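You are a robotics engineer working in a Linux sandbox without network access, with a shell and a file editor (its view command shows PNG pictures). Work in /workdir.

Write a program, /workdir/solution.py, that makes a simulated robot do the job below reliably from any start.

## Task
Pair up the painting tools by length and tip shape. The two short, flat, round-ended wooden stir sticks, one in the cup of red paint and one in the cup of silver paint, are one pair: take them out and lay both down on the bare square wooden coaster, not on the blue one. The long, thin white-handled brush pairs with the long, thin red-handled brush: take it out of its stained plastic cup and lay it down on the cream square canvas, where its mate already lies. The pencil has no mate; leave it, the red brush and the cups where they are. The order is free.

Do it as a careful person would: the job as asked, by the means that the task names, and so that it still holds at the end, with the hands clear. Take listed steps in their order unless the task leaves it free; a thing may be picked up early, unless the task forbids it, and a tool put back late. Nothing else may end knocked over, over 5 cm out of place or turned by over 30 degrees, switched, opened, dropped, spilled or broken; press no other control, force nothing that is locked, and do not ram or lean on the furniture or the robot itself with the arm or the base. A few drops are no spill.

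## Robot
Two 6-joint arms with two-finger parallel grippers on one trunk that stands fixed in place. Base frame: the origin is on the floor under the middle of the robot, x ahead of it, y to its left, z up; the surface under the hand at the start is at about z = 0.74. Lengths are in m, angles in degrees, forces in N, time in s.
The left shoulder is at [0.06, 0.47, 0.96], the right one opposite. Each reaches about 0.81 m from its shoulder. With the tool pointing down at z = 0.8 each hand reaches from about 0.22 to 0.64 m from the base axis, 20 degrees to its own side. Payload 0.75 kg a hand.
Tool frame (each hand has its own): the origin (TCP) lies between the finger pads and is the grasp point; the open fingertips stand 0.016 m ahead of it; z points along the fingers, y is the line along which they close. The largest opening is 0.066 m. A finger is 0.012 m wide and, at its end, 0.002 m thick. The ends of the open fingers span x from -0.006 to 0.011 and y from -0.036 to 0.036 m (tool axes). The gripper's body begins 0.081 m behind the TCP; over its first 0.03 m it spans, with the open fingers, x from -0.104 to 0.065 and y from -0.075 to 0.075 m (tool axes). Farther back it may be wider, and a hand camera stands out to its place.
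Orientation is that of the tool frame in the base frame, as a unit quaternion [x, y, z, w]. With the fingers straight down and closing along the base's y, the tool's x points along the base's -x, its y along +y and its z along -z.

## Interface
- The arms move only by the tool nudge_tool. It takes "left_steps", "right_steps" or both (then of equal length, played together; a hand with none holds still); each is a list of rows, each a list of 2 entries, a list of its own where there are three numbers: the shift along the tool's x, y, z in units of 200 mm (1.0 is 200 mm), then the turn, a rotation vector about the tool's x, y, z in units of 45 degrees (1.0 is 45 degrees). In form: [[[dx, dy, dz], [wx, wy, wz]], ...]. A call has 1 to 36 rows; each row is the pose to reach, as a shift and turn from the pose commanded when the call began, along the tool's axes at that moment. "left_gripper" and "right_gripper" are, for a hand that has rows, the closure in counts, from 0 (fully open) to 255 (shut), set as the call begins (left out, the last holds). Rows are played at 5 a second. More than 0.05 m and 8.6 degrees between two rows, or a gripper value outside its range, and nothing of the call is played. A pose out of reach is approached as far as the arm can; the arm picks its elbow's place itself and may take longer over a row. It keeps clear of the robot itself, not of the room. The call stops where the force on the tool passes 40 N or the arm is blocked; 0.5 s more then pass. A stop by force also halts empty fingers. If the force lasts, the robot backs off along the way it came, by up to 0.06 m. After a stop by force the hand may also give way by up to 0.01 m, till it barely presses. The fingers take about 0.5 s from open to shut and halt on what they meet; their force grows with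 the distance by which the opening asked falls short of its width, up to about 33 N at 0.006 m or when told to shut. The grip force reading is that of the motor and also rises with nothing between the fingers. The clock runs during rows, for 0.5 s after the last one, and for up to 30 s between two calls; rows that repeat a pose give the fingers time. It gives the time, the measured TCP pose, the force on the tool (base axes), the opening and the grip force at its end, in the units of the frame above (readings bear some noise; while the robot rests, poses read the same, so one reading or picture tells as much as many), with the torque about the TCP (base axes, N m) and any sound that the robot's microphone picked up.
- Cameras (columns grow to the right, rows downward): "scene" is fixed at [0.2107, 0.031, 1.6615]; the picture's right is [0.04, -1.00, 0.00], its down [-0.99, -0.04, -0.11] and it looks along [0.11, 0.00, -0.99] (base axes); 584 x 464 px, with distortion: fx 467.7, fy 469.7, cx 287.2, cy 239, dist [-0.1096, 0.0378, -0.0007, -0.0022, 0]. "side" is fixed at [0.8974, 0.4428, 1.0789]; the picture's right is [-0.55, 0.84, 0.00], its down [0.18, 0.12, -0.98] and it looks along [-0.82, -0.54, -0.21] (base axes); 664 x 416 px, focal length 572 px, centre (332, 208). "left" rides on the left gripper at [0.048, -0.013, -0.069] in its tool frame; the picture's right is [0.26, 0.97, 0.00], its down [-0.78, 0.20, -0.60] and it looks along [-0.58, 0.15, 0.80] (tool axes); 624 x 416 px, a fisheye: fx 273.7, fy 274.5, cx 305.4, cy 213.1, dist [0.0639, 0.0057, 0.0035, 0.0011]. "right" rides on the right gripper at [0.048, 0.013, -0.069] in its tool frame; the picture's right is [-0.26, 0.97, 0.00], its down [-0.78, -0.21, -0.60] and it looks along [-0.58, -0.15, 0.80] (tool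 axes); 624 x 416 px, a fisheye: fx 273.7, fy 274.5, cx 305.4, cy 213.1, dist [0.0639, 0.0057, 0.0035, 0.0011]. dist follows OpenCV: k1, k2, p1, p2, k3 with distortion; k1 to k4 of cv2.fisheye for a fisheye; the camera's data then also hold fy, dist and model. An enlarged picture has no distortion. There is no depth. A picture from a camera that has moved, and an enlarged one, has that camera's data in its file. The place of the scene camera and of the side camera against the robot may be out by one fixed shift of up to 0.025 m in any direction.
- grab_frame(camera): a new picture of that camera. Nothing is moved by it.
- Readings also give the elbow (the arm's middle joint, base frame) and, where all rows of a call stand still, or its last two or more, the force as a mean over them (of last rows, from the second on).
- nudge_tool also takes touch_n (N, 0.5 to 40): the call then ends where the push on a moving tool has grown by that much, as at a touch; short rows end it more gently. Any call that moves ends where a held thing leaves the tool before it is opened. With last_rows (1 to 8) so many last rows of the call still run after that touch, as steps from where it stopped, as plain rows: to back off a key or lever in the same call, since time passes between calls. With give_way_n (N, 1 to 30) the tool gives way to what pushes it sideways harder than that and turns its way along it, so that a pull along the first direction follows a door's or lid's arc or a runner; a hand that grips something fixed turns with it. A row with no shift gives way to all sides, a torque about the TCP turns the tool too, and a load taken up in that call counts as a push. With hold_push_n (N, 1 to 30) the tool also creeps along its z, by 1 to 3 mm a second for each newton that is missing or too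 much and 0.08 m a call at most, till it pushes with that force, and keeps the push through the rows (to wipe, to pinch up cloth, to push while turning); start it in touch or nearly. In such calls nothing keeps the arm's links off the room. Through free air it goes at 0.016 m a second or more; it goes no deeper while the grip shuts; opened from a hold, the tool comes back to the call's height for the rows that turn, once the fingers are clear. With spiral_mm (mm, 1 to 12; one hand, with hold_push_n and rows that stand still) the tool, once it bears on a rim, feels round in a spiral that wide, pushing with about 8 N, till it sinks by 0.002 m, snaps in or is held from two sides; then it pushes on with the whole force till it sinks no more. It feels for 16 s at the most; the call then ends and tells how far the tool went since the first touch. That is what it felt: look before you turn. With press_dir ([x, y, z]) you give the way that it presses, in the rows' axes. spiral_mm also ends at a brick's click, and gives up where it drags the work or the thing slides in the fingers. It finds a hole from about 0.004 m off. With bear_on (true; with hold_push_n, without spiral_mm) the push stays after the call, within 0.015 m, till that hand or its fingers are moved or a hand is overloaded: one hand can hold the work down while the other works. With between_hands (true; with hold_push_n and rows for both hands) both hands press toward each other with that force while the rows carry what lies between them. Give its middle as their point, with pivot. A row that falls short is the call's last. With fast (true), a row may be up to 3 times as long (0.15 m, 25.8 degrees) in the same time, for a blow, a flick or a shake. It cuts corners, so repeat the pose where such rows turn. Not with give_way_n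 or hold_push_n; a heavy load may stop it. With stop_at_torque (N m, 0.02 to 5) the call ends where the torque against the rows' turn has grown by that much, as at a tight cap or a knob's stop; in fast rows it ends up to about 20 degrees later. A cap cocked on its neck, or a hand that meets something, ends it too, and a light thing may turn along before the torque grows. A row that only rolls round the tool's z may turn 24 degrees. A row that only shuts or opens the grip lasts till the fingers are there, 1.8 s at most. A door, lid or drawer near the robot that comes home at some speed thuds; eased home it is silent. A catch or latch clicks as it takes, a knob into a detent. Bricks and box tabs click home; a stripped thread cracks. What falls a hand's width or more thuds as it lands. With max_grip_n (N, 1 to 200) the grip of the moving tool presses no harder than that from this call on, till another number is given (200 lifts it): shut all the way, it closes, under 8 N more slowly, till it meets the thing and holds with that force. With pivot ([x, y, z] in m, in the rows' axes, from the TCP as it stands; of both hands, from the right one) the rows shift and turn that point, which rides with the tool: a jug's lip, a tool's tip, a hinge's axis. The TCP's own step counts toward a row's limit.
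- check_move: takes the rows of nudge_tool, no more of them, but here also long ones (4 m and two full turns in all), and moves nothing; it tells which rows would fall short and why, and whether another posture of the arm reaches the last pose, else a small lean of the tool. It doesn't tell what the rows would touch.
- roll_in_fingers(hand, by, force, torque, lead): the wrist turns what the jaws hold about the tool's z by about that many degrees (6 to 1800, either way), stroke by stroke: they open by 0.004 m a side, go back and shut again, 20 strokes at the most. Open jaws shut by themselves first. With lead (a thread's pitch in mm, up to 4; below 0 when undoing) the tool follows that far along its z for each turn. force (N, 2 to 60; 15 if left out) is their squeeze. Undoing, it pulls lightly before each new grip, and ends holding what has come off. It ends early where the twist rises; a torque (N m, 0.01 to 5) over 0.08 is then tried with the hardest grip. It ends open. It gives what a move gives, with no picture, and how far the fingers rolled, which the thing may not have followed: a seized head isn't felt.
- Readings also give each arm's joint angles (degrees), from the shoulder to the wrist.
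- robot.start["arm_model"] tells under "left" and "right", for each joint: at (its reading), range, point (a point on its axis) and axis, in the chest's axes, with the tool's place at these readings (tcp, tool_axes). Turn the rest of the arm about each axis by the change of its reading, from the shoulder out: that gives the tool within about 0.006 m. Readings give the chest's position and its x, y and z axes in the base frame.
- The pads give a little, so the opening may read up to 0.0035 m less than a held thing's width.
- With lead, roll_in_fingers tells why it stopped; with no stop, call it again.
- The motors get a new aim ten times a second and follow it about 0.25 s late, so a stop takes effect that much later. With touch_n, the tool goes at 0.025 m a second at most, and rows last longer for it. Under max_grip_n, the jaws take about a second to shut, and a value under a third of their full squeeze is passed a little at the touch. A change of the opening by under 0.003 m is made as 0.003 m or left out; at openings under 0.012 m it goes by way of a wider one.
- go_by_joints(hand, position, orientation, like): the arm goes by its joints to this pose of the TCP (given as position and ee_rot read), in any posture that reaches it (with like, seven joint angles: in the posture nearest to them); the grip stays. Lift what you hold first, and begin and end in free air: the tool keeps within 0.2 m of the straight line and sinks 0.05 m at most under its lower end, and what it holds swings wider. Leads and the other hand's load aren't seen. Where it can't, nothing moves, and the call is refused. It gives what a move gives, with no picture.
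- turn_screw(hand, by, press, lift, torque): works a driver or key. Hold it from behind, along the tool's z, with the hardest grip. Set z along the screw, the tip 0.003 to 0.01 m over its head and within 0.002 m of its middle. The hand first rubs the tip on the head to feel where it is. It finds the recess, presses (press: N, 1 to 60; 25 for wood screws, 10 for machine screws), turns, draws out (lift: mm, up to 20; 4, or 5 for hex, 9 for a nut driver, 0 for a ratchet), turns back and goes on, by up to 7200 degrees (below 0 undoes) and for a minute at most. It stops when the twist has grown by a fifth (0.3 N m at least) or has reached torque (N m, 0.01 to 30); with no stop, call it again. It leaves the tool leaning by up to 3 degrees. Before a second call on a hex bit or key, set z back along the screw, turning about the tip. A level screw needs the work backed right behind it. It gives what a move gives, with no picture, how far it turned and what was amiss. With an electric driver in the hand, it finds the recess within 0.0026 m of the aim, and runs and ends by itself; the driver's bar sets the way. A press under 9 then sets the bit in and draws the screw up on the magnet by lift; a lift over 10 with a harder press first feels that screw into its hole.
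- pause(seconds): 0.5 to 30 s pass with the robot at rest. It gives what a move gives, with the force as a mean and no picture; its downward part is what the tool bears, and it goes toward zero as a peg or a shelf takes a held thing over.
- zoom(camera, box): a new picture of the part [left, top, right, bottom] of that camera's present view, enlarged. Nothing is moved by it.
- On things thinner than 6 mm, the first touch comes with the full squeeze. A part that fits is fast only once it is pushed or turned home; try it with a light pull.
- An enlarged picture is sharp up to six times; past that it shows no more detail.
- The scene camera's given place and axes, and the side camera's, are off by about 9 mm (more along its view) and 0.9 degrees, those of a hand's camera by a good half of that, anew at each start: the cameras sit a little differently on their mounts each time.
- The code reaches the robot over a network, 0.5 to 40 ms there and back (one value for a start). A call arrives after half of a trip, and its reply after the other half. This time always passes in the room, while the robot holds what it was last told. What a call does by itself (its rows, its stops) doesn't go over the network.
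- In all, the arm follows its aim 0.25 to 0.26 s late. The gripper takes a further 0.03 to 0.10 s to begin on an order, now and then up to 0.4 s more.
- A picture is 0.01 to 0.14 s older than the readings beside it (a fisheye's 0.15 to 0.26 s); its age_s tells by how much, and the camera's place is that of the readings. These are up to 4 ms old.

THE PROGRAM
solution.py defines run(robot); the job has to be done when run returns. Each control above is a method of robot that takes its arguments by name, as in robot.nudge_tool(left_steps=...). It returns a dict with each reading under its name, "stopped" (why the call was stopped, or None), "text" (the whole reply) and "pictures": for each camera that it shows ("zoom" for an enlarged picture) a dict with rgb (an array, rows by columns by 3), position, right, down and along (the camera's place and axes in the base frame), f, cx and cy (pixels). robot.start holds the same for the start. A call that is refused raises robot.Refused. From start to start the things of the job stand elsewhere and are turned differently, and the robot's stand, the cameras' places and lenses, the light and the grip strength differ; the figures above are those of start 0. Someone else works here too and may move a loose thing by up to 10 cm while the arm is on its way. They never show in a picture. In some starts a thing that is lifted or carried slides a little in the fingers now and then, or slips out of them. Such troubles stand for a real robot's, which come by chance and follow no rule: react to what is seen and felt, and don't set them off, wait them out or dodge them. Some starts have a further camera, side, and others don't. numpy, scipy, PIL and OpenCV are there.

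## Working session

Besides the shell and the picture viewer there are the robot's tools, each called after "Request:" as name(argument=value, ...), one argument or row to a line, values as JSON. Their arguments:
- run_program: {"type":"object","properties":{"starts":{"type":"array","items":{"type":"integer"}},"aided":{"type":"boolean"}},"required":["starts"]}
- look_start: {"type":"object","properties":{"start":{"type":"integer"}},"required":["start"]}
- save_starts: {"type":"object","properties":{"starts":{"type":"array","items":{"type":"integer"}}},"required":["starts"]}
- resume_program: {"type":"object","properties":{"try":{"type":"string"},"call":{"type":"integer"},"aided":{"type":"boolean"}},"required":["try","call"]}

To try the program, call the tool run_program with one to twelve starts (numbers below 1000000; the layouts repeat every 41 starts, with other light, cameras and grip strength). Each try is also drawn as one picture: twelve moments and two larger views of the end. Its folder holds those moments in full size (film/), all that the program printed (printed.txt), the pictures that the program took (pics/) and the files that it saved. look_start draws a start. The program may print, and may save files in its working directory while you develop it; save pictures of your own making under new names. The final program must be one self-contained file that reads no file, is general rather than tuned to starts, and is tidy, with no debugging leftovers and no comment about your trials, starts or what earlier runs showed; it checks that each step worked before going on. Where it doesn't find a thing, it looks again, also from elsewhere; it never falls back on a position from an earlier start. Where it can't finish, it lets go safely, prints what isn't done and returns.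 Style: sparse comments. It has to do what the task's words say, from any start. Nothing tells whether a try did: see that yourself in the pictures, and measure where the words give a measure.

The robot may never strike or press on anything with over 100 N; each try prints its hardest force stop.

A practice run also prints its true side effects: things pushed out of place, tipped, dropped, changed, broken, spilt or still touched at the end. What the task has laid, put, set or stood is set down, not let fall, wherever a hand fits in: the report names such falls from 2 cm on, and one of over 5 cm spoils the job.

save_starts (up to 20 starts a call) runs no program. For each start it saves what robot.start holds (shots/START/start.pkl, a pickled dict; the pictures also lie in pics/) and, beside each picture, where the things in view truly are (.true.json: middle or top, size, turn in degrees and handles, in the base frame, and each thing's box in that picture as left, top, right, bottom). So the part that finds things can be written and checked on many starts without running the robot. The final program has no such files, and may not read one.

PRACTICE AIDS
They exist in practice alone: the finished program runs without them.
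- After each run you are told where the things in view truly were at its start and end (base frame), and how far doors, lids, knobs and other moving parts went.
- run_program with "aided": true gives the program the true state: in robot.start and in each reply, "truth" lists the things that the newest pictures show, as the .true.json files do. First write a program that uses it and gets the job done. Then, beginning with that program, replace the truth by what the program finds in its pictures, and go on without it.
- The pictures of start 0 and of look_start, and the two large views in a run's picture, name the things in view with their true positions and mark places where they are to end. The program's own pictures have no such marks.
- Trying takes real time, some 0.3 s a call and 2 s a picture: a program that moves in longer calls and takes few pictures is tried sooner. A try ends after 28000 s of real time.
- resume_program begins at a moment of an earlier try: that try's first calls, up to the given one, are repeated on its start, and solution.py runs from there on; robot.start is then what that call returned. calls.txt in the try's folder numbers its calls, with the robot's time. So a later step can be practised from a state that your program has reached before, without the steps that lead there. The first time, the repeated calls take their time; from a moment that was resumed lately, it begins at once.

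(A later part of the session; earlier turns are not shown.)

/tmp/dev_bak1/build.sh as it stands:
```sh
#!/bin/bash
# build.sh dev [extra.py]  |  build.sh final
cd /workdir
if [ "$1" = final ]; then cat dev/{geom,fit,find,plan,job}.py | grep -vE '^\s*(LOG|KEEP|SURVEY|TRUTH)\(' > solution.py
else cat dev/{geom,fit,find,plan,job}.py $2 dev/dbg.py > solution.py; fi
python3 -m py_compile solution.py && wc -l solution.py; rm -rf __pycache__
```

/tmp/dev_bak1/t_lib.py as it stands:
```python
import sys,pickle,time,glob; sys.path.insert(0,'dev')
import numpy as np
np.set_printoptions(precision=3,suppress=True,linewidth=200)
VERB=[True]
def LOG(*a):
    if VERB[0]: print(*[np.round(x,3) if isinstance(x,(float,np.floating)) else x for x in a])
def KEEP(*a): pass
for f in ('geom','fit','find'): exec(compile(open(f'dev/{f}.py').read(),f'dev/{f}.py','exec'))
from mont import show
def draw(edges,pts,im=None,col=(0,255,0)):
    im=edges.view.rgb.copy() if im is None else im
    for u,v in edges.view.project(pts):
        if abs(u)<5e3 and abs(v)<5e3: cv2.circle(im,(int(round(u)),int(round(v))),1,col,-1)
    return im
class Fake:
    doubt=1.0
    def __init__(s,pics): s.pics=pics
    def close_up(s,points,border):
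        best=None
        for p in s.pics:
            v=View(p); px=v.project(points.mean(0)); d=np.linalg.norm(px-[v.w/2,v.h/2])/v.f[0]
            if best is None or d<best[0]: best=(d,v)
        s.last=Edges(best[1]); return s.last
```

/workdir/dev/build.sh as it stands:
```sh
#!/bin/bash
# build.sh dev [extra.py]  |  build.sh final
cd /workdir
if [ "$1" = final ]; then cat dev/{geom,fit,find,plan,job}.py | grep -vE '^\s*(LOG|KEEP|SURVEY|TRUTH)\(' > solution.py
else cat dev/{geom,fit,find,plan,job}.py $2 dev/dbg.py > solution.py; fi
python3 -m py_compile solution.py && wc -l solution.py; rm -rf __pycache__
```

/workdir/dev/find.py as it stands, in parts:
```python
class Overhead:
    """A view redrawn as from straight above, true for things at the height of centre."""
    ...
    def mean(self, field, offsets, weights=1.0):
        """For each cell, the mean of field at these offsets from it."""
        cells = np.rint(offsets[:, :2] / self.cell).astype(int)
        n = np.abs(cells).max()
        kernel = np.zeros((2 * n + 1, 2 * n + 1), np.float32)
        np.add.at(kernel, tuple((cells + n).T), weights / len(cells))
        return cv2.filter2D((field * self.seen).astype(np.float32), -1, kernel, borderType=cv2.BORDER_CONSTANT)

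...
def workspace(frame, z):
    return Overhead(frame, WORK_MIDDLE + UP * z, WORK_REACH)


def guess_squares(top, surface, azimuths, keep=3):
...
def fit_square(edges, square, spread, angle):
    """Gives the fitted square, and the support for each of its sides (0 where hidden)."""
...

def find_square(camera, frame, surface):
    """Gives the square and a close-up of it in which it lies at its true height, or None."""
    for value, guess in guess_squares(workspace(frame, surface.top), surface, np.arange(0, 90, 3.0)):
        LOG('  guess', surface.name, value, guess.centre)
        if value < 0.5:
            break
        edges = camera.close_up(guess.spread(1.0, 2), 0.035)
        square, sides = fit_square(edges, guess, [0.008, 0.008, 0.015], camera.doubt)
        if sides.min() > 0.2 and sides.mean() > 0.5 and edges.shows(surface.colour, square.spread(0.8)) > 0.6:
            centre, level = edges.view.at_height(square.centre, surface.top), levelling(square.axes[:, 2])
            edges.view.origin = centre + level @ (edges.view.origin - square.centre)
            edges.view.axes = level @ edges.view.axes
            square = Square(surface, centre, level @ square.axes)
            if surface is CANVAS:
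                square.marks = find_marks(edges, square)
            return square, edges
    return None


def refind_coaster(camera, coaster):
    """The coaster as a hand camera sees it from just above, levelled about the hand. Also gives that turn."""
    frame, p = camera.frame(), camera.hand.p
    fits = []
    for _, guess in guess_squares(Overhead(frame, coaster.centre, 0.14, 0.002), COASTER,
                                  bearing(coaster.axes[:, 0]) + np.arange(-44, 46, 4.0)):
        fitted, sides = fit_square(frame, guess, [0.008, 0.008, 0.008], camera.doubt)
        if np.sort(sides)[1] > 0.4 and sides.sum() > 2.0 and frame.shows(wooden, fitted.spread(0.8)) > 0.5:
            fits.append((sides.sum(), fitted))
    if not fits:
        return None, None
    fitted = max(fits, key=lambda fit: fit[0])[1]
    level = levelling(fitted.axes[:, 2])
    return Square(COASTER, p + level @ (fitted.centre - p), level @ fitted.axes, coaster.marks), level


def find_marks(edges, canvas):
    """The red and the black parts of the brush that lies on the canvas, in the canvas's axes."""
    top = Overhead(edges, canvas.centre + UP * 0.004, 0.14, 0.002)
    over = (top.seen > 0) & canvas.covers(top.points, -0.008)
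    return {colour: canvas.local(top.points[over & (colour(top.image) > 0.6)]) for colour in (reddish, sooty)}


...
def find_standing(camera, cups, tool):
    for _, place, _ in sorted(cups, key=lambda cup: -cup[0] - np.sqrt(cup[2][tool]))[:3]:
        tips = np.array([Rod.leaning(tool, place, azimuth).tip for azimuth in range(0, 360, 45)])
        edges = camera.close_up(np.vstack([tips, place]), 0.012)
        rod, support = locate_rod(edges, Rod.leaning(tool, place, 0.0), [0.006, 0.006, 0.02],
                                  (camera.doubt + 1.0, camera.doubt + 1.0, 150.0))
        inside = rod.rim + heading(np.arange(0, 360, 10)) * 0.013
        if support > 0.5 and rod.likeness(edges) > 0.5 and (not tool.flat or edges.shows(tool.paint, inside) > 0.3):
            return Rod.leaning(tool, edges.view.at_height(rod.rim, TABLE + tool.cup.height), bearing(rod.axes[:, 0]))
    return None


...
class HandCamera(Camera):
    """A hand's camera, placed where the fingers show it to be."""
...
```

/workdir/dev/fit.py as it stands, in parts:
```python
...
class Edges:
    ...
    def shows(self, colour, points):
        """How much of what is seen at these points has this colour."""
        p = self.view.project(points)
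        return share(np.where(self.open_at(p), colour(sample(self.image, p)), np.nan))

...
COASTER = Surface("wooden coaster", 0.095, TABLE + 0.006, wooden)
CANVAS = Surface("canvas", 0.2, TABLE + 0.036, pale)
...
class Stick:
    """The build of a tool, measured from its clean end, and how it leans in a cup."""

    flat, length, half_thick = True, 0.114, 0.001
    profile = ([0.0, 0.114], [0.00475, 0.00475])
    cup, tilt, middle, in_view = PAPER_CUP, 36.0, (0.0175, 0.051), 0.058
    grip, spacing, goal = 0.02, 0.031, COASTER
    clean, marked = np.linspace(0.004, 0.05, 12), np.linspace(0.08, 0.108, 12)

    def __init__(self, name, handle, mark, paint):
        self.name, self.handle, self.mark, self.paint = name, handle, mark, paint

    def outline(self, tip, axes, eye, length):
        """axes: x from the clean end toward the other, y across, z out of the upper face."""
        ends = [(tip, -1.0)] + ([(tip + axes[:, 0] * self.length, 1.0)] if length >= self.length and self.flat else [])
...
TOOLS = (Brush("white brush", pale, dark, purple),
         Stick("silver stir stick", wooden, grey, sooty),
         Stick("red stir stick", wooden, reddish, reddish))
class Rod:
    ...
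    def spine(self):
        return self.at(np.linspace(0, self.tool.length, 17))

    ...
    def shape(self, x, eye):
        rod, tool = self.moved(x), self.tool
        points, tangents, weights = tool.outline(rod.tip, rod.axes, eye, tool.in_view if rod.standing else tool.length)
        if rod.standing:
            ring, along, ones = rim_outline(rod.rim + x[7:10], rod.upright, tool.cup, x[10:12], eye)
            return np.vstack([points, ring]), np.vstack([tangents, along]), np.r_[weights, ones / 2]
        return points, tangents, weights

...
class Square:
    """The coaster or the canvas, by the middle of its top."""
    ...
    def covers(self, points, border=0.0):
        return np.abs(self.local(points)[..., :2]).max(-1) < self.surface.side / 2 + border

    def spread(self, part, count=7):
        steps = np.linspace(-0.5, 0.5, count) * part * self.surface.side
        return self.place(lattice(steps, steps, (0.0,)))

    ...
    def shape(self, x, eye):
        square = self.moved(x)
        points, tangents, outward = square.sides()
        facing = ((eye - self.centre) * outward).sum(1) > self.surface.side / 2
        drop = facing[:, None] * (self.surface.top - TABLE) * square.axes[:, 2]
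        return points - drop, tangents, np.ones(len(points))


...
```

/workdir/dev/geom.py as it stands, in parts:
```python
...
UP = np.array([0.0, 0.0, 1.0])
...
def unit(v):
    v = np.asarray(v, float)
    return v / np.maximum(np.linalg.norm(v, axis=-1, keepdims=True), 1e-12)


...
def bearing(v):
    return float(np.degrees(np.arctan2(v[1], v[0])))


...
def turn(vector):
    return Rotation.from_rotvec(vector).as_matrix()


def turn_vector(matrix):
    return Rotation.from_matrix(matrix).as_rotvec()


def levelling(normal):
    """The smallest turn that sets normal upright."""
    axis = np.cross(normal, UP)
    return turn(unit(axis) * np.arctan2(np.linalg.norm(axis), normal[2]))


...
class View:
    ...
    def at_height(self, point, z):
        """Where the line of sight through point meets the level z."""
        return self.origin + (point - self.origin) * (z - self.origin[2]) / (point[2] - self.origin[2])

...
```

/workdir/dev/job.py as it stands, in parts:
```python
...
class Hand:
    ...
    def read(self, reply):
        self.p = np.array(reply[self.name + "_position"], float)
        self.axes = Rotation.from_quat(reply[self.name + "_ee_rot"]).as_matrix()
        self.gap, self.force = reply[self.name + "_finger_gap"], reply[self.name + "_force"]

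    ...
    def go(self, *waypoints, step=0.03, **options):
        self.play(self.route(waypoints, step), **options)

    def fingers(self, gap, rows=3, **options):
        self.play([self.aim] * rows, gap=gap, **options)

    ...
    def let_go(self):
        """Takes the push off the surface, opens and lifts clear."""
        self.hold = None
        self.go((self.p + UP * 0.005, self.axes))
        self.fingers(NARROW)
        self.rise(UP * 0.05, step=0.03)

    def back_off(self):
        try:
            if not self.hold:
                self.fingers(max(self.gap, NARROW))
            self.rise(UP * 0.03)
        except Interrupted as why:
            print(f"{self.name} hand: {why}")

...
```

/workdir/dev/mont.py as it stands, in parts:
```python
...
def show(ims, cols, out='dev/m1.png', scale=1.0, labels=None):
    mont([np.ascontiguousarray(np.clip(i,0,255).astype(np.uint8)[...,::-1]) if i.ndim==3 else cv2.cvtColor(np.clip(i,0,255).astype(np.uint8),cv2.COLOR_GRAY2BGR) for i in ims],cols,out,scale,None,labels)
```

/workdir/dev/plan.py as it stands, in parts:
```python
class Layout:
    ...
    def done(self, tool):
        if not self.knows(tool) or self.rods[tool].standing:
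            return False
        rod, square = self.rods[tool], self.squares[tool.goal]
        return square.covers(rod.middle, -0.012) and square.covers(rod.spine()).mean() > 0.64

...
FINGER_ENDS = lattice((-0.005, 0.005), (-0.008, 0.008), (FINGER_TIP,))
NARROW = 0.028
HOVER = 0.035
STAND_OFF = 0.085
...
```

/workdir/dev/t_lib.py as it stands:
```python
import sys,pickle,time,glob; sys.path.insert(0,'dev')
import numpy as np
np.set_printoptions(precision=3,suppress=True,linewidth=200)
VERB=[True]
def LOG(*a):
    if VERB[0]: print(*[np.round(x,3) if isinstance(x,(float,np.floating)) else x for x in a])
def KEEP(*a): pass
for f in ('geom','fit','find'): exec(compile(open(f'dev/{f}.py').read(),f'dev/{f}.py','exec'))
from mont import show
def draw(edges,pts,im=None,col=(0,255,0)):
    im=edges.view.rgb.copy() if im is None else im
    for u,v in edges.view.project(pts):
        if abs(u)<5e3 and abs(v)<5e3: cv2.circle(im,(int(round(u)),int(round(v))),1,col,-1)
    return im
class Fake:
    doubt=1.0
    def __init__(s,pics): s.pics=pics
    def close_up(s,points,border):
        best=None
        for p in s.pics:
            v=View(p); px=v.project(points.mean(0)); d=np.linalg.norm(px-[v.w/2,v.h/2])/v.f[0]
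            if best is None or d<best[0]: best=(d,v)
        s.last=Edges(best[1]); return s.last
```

View /workdir/dev/m1.png

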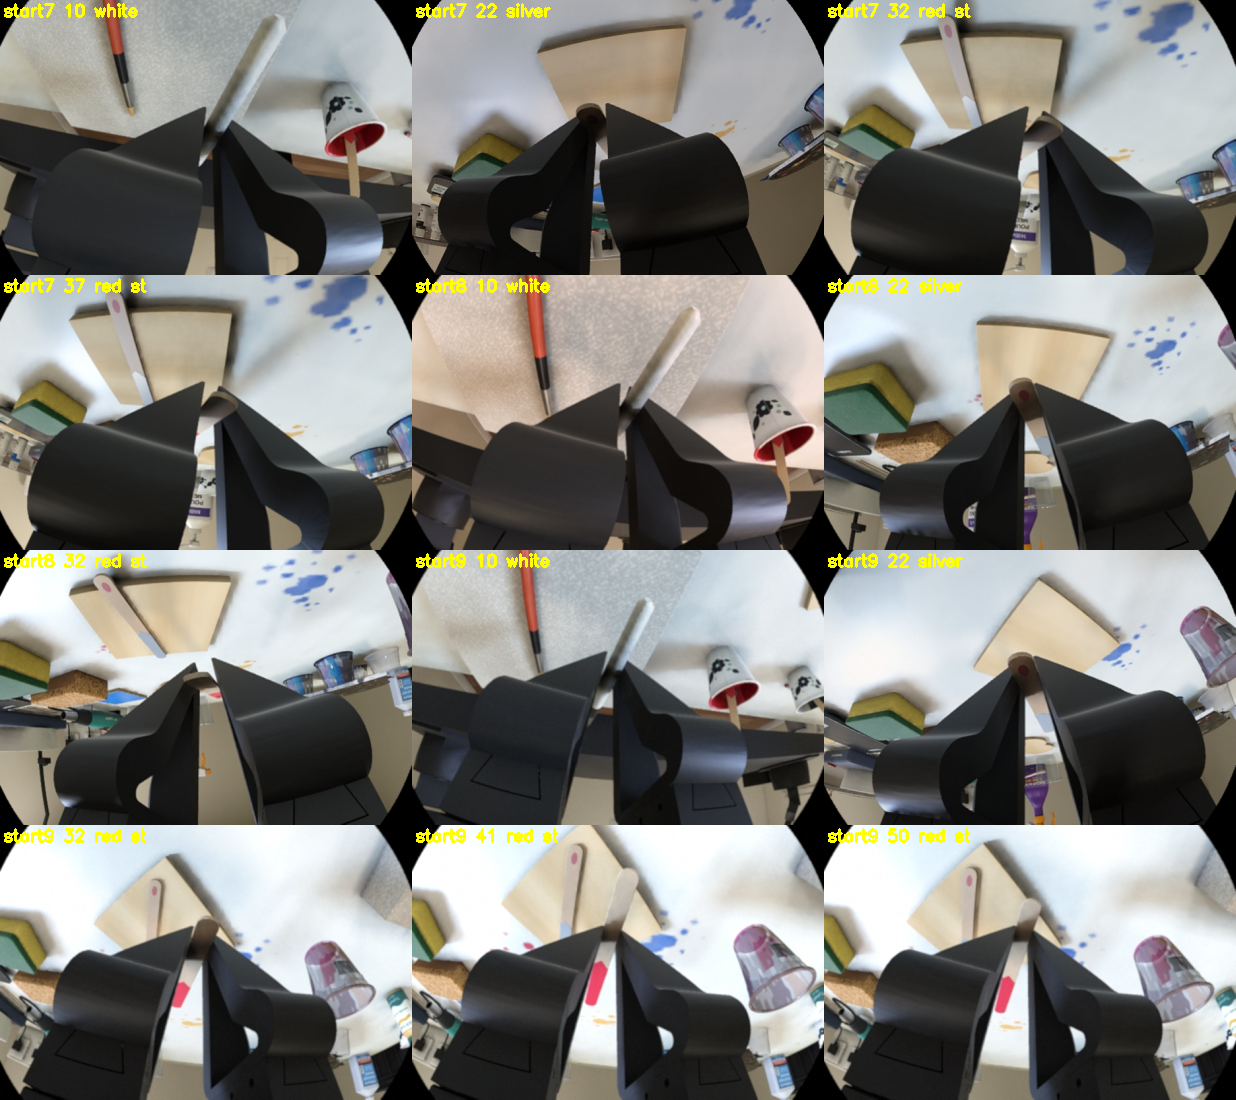

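```bash
cd /workdir; grep -B14 -A3 "lying? white" runs/008_start8/log.txt | sed -E 's/ +/ /g'| cut -c1-190; cat dev/t_hover.py
```

```text
 pic 37 call 94 zoom {'camera': 'scene', 'box': [268, 224, 466, 421]}
 square canvas [0.355 0.182 0.776] [-5.247 1.553 -8.614] [ 0.582 -0.247 -0.094] [0.956 0.979 0.117 0.981] 0.9174
 guess canvas 1.045 [0.355 0.245 0.776]
 pic 38 call 95 zoom {'camera': 'scene', 'box': [299, 240, 499, 440]}
 square canvas [0.355 0.245 0.776] [ -6.905 0.142 -24.017] [ 0.051 0.031 -0.248] [0.791 0.152 0.697 0.59 ] 0.8819
 guess canvas 0.9404 [ 0.343 -0.018 0.776]
 pic 39 call 96 zoom {'camera': 'scene', 'box': [175, 166, 367, 358]}
 square canvas [ 0.343 -0.018 0.776] [-0.557 -0.237 4.518] [ 0.854 -0.168 0.177] [0. 0.965 0.973 0.043] 0.9388
 pic 40 call 97 zoom {'camera': 'scene', 'box': [221, 325, 324, 428]}
 rod white brush [2.445 0.832 6.05 ] [ 2.146 -1.732 99.636 0. ] 0.1942 0.9014 like 0.1105
 pic 41 call 98 zoom {'camera': 'scene', 'box': [220, 200, 317, 298]}
 rod white brush [2.971 1.658 3.302] [ 0.391 0.862 -78.217 0. ] 0.1761 0.9116 like 0.0
 pic 42 call 99 zoom {'camera': 'scene', 'box': [127, 163, 225, 261]}
 rod white brush [0.188 2.359 1.042] [ 0.651 0.8 92.901 0. ] 0.3935 0.9269 like 0.6667
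 lying? white brush 1.2122 [0.345 0.14 0.745]
 pic 43 call 100 zoom {'camera': 'scene', 'box': [296, 256, 398, 357]}
 rod white brush [ 1.745 -0.699 25.304] [0.194 0.969 3.209 0. ] 0.9067 like 1.0
 ends [0.68 0.76]
exec(open('dev/t_lib.py').read())
VERB[0]=False
ims=[]; rng=np.random.default_rng(1)
class H: pass
L=pickle.load(open('runs/004_start0/log.pkl','rb')); r=find_square(Fake([L[5]['pic']]),Edges(View(L[0]['pic'])),CANVAS)
MARKS={k:v@r[0].axes.T for k,v in find_marks(r[1],r[0]).items()}; print({k.__name__:len(v) for k,v in MARKS.items()})
for d in sys.argv[1:]:
    L=pickle.load(open(f'{d}/log.pkl','rb'))
    for i,e in enumerate(L):
        if not e['tag'].startswith('hover '): continue
        name=e['tag'][6:]; T=L[i+2]['truth']
        surf,n=(CANVAS,'stretched canvas') if 'brush' in name else (COASTER,'square coaster')
        hand=H(); hand.p,hand.axes,hand.gap=e['p'],e['axes'],e['gap']
        cam=HandCamera.__new__(HandCamera); cam.hand=hand; cam.mount=e['mount']
        fr=cam.edges(e['pic']); cam.frame=lambda: fr
        t0=time.time()
        sq=Square(surf,np.r_[T[n]['centre'][:2]+rng.normal(0,.012,2),surf.top],turn(UP*np.radians(T[n]['yaw'])))
        if surf is CANVAS:
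            sq.marks=MARKS
            sq.axes=np.eye(3)
        VERB[0]=surf is CANVAS
        r=(refind_canvas if surf is CANVAS else refind_coaster)(cam,sq)
        if r is None: print(d,name,'NONE'); ims.append(fr.view.rgb); continue
        sq,level=r
        tool=TOOLS[0] if 'brush' in name else TOOLS[1]
        y=T[name]['yaw']; 
        grip=hand.p+level@hand.axes[:,2]*0.003
        f=-(level@hand.axes)[:,0]; f[2]=0; f=unit(f)
        mid=grip+f*(tool.length/2-tool.grip)
        err=(sq.centre-mid)-(np.r_[T[n]['centre'][:2],surf.top]-T[name]['centre'])
        zgrip=T[name]['centre'][2]+(tool.length/2-tool.grip)*np.cos(np.radians(T[name]['tilt']))
        print(d[-7:],name[:6],'abs',(sq.centre-np.r_[T[n]['centre'][:2],surf.top])*1e3,'rel along/across',np.round([err@f*1e3,err@np.cross(UP,f)*1e3],1),'dz',round(((grip[2]-sq.centre[2])-(zgrip-surf.top))*1e3,1),'lev',np.degrees(turn_vector(level))[:2],round(time.time()-t0,1))
        back=Square(surf,hand.p+level.T@(sq.centre-hand.p),level.T@sq.axes)
        ims.append(draw(fr,back.shape(np.zeros(6),fr.view.origin)[0]))
show(ims[:12],3,scale=0.8)
```

```bash
cd /workdir; for r in 008_start7 008_start8 008_start9; do grep "^  cups" runs/$r/log.txt | sed -n '1p;4p' | sed -E 's/ +/ /g; s/([0-9]\.[0-9]{3})[0-9]+/\1/g' | cut -c1-330; done; grep -h "^  square" runs/008*/log.txt | sed -E 's/ +/ /g' | awk -F'[][]' '{print $1,$8,$9}' | sort | uniq | cut -c1-100 | head -70
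```

```text
 cups [(0.83, [0.64, 0.565], [0.0, 0.4, 0.0]), (0.76, [0.3, 0.068], [0.0, 0.0, 1.0]), (0.75, [0.325, -0.095], [0.0, 1.0, 0.0]), (0.63, [0.47, 0.167], [0.8, 0.1, 0.0]), (0.43, [0.71, -0.358], [0.0, 0.0, 0.0]), (0.42, [0.53, 0.363], [0.0, 0.1, 0.0]), (0.36, [0.495, -0.49], [0.0, 0.0, 0.0]), (0.35, [0.558, -0.455], [0.0, 0.0, 0.0])
 cups [(0.83, [0.65, 0.532], [0.0, 0.4, 0.0]), (0.82, [0.335, -0.128], [0.0, 1.0, 0.0]), (0.82, [0.31, 0.038], [0.0, 0.0, 1.0]), (0.71, [0.48, 0.132], [0.8, 0.0, 0.1]), (0.44, [0.72, -0.39], [0.0, 0.0, 0.0]), (0.43, [0.538, 0.328], [0.0, 0.1, 0.0]), (0.43, [0.51, -0.035], [0.0, 0.0, 0.0]), (0.41, [0.28, 0.578], [0.0, 1.0, 0.0]),
 cups [(0.72, [0.36, 0.012], [0.0, 0.0, 1.0]), (0.71, [0.382, -0.145], [0.0, 1.0, 0.0]), (0.65, [0.525, 0.115], [0.8, 0.3, 0.1]), (0.39, [0.64, -0.17], [0.0, 0.3, 0.0]), (0.39, [0.552, -0.178], [0.0, 0.2, 0.0]), (0.38, [0.742, -0.088], [0.0, 0.0, 0.0]), (0.32, [0.538, -0.09], [0.0, 0.0, 0.0]), (0.32, [0.38, -0.095], [0.0, 0.0, 0
 cups [(0.81, [0.355, -0.012], [0.0, 0.0, 1.0]), (0.79, [0.375, -0.175], [0.0, 1.0, 0.0]), (0.77, [0.522, 0.09], [0.7, 0.1, 0.2]), (0.39, [0.635, -0.195], [0.0, 0.4, 0.0]), (0.38, [0.548, -0.202], [0.0, 0.3, 0.0]), (0.38, [0.738, -0.112], [0.0, 0.0, 0.0]), (0.32, [0.59, -0.073], [0.0, 0.0, 0.4]), (0.32, [0.432, 0.22], [0.0, 0.0,
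 cups [(0.77, [0.312, 0.062], [0.0, 0.0, 1.0]), (0.73, [0.332, -0.098], [0.0, 1.0, 0.0]), (0.63, [0.48, 0.158], [0.8, 0.1, 0.0]), (0.35, [0.505, -0.132], [0.0, 0.2, 0.0]), (0.35, [0.69, -0.06], [0.0, 0.0, 0.0]), (0.34, [0.488, 0.045], [0.0, 0.0, 0.0]), (0.33, [0.468, -0.3], [0.1, 1.0, 0.0]), (0.33, [0.54, 0.348], [0.0, 0.2, 0.0]
 cups [(0.84, [0.31, 0.058], [0.0, 0.0, 1.0]), (0.8, [0.33, -0.105], [0.0, 1.0, 0.0]), (0.74, [0.48, 0.153], [0.8, 0.0, 0.1]), (0.4, [0.482, -0.032], [0.0, 0.0, 0.0]), (0.35, [0.502, -0.138], [0.0, 0.2, 0.0]), (0.34, [0.69, -0.062], [0.0, 0.0, 0.0]), (0.34, [0.468, -0.305], [0.1, 1.0, 0.0]), (0.34, [0.575, -0.312], [0.0, 1.0, 0.
 square canvas  0. 0.965 0.973 0.043  0.9388
 square canvas  0. 0.97 0.97 0.036  0.9388
 square canvas  0.088 0.706 0.345 0.189  0.7782
 square canvas  0.125 0. 0.597 0.309  0.7234
 square canvas  0.166 0.998 0.062 0.142  0.9543
 square canvas  0.178 0.008 0.075 0.597  1.0
 square canvas  0.245 0.564 0.342 0.246  0.9172
 square canvas  0.254 0.998 0. 0.   1.0
 square canvas  0.363 0.077 0.201 0.2   0.9592
 square canvas  0.582 1. 0. 0.106  0.9783
 square canvas  0.744 0.914 0.405 0.86   0.9169
 square canvas  0.78 0.042 0.747 0.709  0.8683
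 square canvas  0.791 0.152 0.697 0.59   0.8819
 square canvas  0.804 0.991 0. 0.947  0.9048
 square canvas  0.829 0.974 0.973 0.709  0.9081
 square canvas  0.877 0.956 0.168 0.93   0.9163
 square canvas  0.895 0.99 0.991 0.996  0.9184
 square canvas  0.899 0.989 0.99 0.996  0.9184
 square canvas  0.9 0.99 0.984 0.997  0.9184
 square canvas  0.902 0.991 0.983 0.997  0.9184
 square canvas  0.929 0.992 0.988 0.997  0.9184
 square canvas  0.937 0.996 0.936 0.998  0.9163
 square canvas  0.939 0.998 0.978 0.998  0.9184
 square canvas  0.956 0.979 0.117 0.981  0.9174
 square canvas  0.966 0.999 0.935 0.998  0.9184
 square canvas  0.967 0.999 0.933 0.998  0.9184
 square canvas  0.968 0.999 0.973 0.998  0.9184
 square canvas  0.969 0.999 0.971 0.999  0.9184
 square canvas  0.971 0.999 0.932 0.998  0.9184
 square canvas  0.974 0.997 0.968 0.997  0.9184
 square wooden coaster  0. 0. 0.631 0.   0.0
 square wooden coaster  0. 0. 0.78 0.192  0.0
 square wooden coaster  0. 0. 0.876 0.113  0.0
 square wooden coaster  0. 0.006 0.139 0.792  0.2
 square wooden coaster  0. 0.244 0. 0.157  0.0
 square wooden coaster  0. 0.767 0.268 0.   0.0
 square wooden coaster  0. 0.853 0.935 0.97   0.8531
 square wooden coaster  0. 0.86 0.995 0.994  0.7368
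 square wooden coaster  0. 0.888 0.949 0.962  0.8866
 square wooden coaster  0.004 0.899 0.998 0.   0.8424
 square wooden coaster  0.022 0.875 0.998 0.   0.8461
 square wooden coaster  0.147 0.724 0.994 0.   0.671
 square wooden coaster  0.186 0.73 0.994 0.   0.7018
 square wooden coaster  0.201 0.22 0.744 0.   0.406
 square wooden coaster  0.255 0.206 0.69 0.135  0.4137
 square wooden coaster  0.286 0. 0.924 0.688  0.625
 square wooden coaster  0.377 0. 0. 0.114  0.0
 square wooden coaster  0.395 0.81 0.724 0.435  0.7928
 square wooden coaster  0.517 0.562 0.149 0.538  0.4439
 square wooden coaster  0.559 0.862 0.56 0.   0.8724
 square wooden coaster  0.698 0.888 0.984 0.786  0.8765
 square wooden coaster  0.754 0. 0. 0.329  0.3852
 square wooden coaster  0.802 0.864 0.98 0.873  0.8744
 square wooden coaster  0.806 0.839 0.979 0.845  0.8754
 square wooden coaster  0.834 0.85 0.982 0.842  0.9078
 square wooden coaster  0.857 0.099 0. 0.482  0.4666
 square wooden coaster  0.89 0. 0.017 0.384  0.3876
 square wooden coaster  0.942 0.887 0.933 0.   1.0
 square wooden coaster  0.967 0.887 0.989 0.   1.0
 square wooden coaster  0.969 0.879 0.812 0.893  0.9449
 square wooden coaster  0.98 0.877 0.976 0.864  0.8736
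 square wooden coaster  0.981 0.934 0.964 0.859  0.9184
 square wooden coaster  0.982 0.987 0.965 0.968  1.0
 square wooden coaster  0.982 0.987 0.971 0.973  1.0
 square wooden coaster  0.983 0.99 0.981 0.842  0.9388
 square wooden coaster  0.984 0.99 0.98 0.987  1.0
 square wooden coaster  0.986 0.991 0.979 0.987  1.0
 square wooden coaster  0.986 1. 0.999 0.   1.0
 square wooden coaster  0.99 0.885 0.985 0.887  0.9184
 square wooden coaster  0.99 0.887 0.984 0.89   0.9184
```

```bash
cd /workdir; cat > dev/sub.py <<'E'
def sub(f,a,b):
    f='/workdir/dev/'+f+'.py'; s=open(f).read(); assert s.count(a)==1,(f,a,s.count(a)); open(f,'w').write(s.replace(a,b))
def between(f,a,b,new):
    f='/workdir/dev/'+f+'.py'; s=open(f).read(); assert s.count(a)==1,(f,a,s.count(a)); i=s.index(a); j=s.index(b,i); open(f,'w').write(s[:i]+new+s[j:])
E
cat > /tmp/e.py <<'E'
exec(open('/workdir/dev/sub.py').read())
between('find','def find_square(','def find_marks','''def find_square(camera, frame, surface):
    """Gives the square and a close-up of it in which it lies at its true height, or None."""
    best, found = 2.5, None
    for value, guess in guess_squares(workspace(frame, surface.top), surface, np.arange(0, 90, 3.0)):
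        LOG('  guess', surface.name, value, guess.centre)
        if value < 0.5 or best > 3.1:
            break
        edges = camera.close_up(guess.spread(1.0, 2), 0.035)
        square, sides = fit_square(edges, guess, [0.008, 0.008, 0.015], camera.doubt)
        quality = sides.sum() + 2 * min(sides.min(), 0.25)
        if quality > best and edges.shows(surface.colour, square.spread(0.8)) > 0.6:
            best, found = quality, (square, edges)
    if not found:
        return None
    square, edges = found
    centre, level = edges.view.at_height(square.centre, surface.top), levelling(square.axes[:, 2])
    edges.view.origin = centre + level @ (edges.view.origin - square.centre)
    edges.view.axes = level @ edges.view.axes
    square = Square(surface, centre, level @ square.axes)
    if surface is CANVAS:
        square.marks = find_marks(edges, square)
    return square, edges


def refind_coaster(camera, coaster):
    """The coaster as a hand camera sees it from just above, levelled about the hand. Also gives that turn."""
    frame, p = camera.frame(), camera.hand.p
    azimuths, fits = bearing(coaster.axes[:, 0]) + np.arange(-44, 46, 4.0), []
    for height in (-0.009, 0.0, 0.009, 0.018):
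        for _, guess in guess_squares(Overhead(frame, coaster.centre + UP * height, 0.14, 0.002), COASTER, azimuths, 2):
            fitted, sides = fit_square(frame, guess, [0.008, 0.008, 0.008], camera.doubt)
            if np.sort(sides)[1] > 0.4 and sides.sum() > 2.0 and frame.shows(wooden, fitted.spread(0.8)) > 0.5:
                fits.append((sides.sum() - 20 * abs(fitted.centre[2] - coaster.centre[2]), fitted))
    if not fits:
        return None, None
    fitted = max(fits, key=lambda fit: fit[0])[1]
    level = levelling(fitted.axes[:, 2])
    return Square(COASTER, p + level @ (fitted.centre - p), level @ fitted.axes, coaster.marks), level


''')
sub('find','''    for _, place, _ in sorted(cups, key=lambda cup: -cup[0] - np.sqrt(cup[2][tool]))[:3]:
''','''    likely = [(value + np.sqrt(paints[tool]), place) for value, place, paints in cups
              if paints[tool] > 0.25 or (value > 0.45 and max(paints.values()) < 0.7)]
    for _, place in sorted(likely, key=lambda cup: -cup[0])[:3]:
''')
sub('fit','0.02, 0.031, COASTER','0.02, 0.026, COASTER')
sub('plan','NARROW = 0.028\n','NARROW, LOOSE = 0.028, 0.017\n')
sub('plan','square.covers(rod.spine()).mean() > 0.64','square.covers(rod.spine()).mean() > 0.55')
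sub('job','''        self.go((self.p + UP * 0.005, self.axes))
        self.fingers(NARROW)
''','''        self.go((self.p + UP * 0.008, self.axes))
        self.fingers(LOOSE)
''')
sub('job','max(self.gap, NARROW)','max(self.gap, LOOSE)')
E
python3 /tmp/e.py; dev/build.sh dev
cat > dev/t_hov2.py <<'E'
exec(open('dev/t_lib.py').read())
VERB[0]=False
ims=[]; rng=np.random.default_rng(1)
class H: pass
for d in sys.argv[1:]:
    L=pickle.load(open(f'runs/{d}/log.pkl','rb'))
    for i,e in enumerate(L):
        if not e['tag'].startswith('hover ') or 'brush' in e['tag']: continue
        name=e['tag'][6:]; T=L[i+2]['truth']; n='square coaster'
        hand=H(); hand.p,hand.axes,hand.gap=e['p'],e['axes'],e['gap']
        cam=HandCamera.__new__(HandCamera); cam.hand=hand; cam.mount=e['mount']
        fr=cam.edges(e['pic']); cam.frame=lambda: fr
        t0=time.time()
        sq=Square(COASTER,np.r_[T[n]['centre'][:2]+rng.normal(0,.012,2),COASTER.top],turn(UP*np.radians(T[n]['yaw'])))
        sq,level=refind_coaster(cam,sq)
        if sq is None: print(d,name,'NONE'); ims.append(fr.view.rgb); continue
        tool=TOOLS[1]
        grip=hand.p+level@hand.axes[:,2]*0.003
        f=-(level@hand.axes)[:,0]; f[2]=0; f=unit(f)
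        mid=grip+f*(tool.length/2-tool.grip)
        err=(sq.centre-mid)-(np.r_[T[n]['centre'][:2],COASTER.top]-T[name]['centre'])
        zgrip=T[name]['centre'][2]+(tool.length/2-tool.grip)*np.cos(np.radians(T[name]['tilt']))
        print(d[-7:],name[:6],'rel along/across',np.round([err@f*1e3,err@np.cross(UP,f)*1e3],1),'dz',round(((grip[2]-sq.centre[2])-(zgrip-COASTER.top))*1e3,1),'lev',np.degrees(turn_vector(level))[:2],round(time.time()-t0,1))
        back=Square(COASTER,hand.p+level.T@(sq.centre-hand.p),level.T@sq.axes)
        ims.append(draw(fr,back.shape(np.zeros(6),fr.view.origin)[0]))
show(ims[:12],3,scale=0.6)
E
python3 dev/t_hov2.py 008_start7 008_start8 008_start9 005_start0 006_start1 006_start2 006_start3 006_start4 006_start5 006_start6
```

```text
1476 solution.py
_start7 silver rel along/across [-16.9  -9.3] dz 36.6 lev [0.297 1.757] 0.9
_start7 red st rel along/across [-497.   269.3] dz -84.3 lev [3.125 1.974] 1.0
_start7 red st rel along/across [-7.8 -1.1] dz 23.1 lev [3.782 1.475] 1.0
_start8 silver rel along/across [ -4.4 -12.5] dz 40.8 lev [-1.989 -0.863] 1.0
_start8 red st rel along/across [-15.8 -14.4] dz 42.7 lev [-2.948  0.852] 1.0
_start9 silver rel along/across [20.1 -2.2] dz 42.7 lev [-0.844 -2.641] 1.0
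_start9 red st rel along/across [-8.2 14.8] dz 40.4 lev [ 3.401 -0.973] 1.1
_start9 red st rel along/across [-20.6  13.2] dz 45.6 lev [2.072 1.808] 1.1
_start9 red st rel along/across [-8.1  7.6] dz 46.9 lev [5.233 1.847] 1.0
_start0 silver rel along/across [ 1.  -2.2] dz -3.9 lev [-1.379 -0.228] 0.9
_start0 red st rel along/across [ 2.8 -2. ] dz 0.4 lev [ 0.011 -0.449] 1.0
_start1 silver rel along/across [-3.2 -0.8] dz -3.4 lev [ 0.712 -1.423] 1.0
_start1 red st rel along/across [-6.9 -0.7] dz -9.0 lev [ 1.012 -3.213] 1.0
_start2 silver rel along/across [-0.5 -2.3] dz -3.4 lev [ 1.495 -2.276] 1.0
_start2 red st rel along/across [-2.8 -4.7] dz 1.1 lev [ 0.932 -2.847] 1.1
_start3 silver rel along/across [-3.1 -0.7] dz -0.2 lev [-2.438  1.377] 1.0
_start3 red st rel along/across [4.1 1.7] dz 1.0 lev [-1.48   0.696] 0.9
_start4 silver rel along/across [ 0.6 -1.9] dz 2.6 lev [-0.69  -2.434] 1.0
_start4 red st rel along/across [ 0.8 -4.1] dz 6.0 lev [-1.446 -2.54 ] 1.0
_start5 silver rel along/across [ 1.  -1.1] dz 3.6 lev [ 0.478 -1.098] 1.0
_start5 red st rel along/across [-2.1 -4.8] dz -3.9 lev [ 0.211 -2.189] 0.9
_start6 silver rel along/across [-1.7 -0.8] dz -0.9 lev [-1.447 -0.912] 1.0
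_start6 red st rel along/across [2.3 2.1] dz -0.7 lev [-1.623  3.917] 1.0
```

```bash
cd /workdir; sed -i "s/T=L\[i+2\]\['truth'\]/T=L[i+(2 if d<'007' else 1)]['truth']/" dev/t_hov2.py; python3 dev/t_hov2.py 008_start7 008_start8 008_start9
```

```text
_start7 silver rel along/across [-6.8 -2. ] dz -1.6 lev [0.31  1.748] 1.0
_start7 red st rel along/across [-9.2 -0.9] dz -2.9 lev [3.125 1.974] 1.0
_start7 red st rel along/across [-8.4 -0.3] dz -4.8 lev [3.782 1.475] 0.9
_start8 silver rel along/across [-6.1 -0.5] dz -1.6 lev [-1.989 -0.863] 1.1
_start8 red st rel along/across [-10.7  -0.4] dz -0.3 lev [-2.948  0.852] 1.0
_start9 silver rel along/across [ 1.8 -0.4] dz -1.1 lev [-0.839 -2.643] 1.1
_start9 red st rel along/across [1.6 0.1] dz 2.9 lev [-0.142 -0.599] 1.1
_start9 red st rel along/across [-23.    8.8] dz 10.3 lev [2.072 1.808] 1.0
_start9 red st rel along/across [ 1.4 -2. ] dz 17.4 lev [-0.512  1.126] 1.1
```

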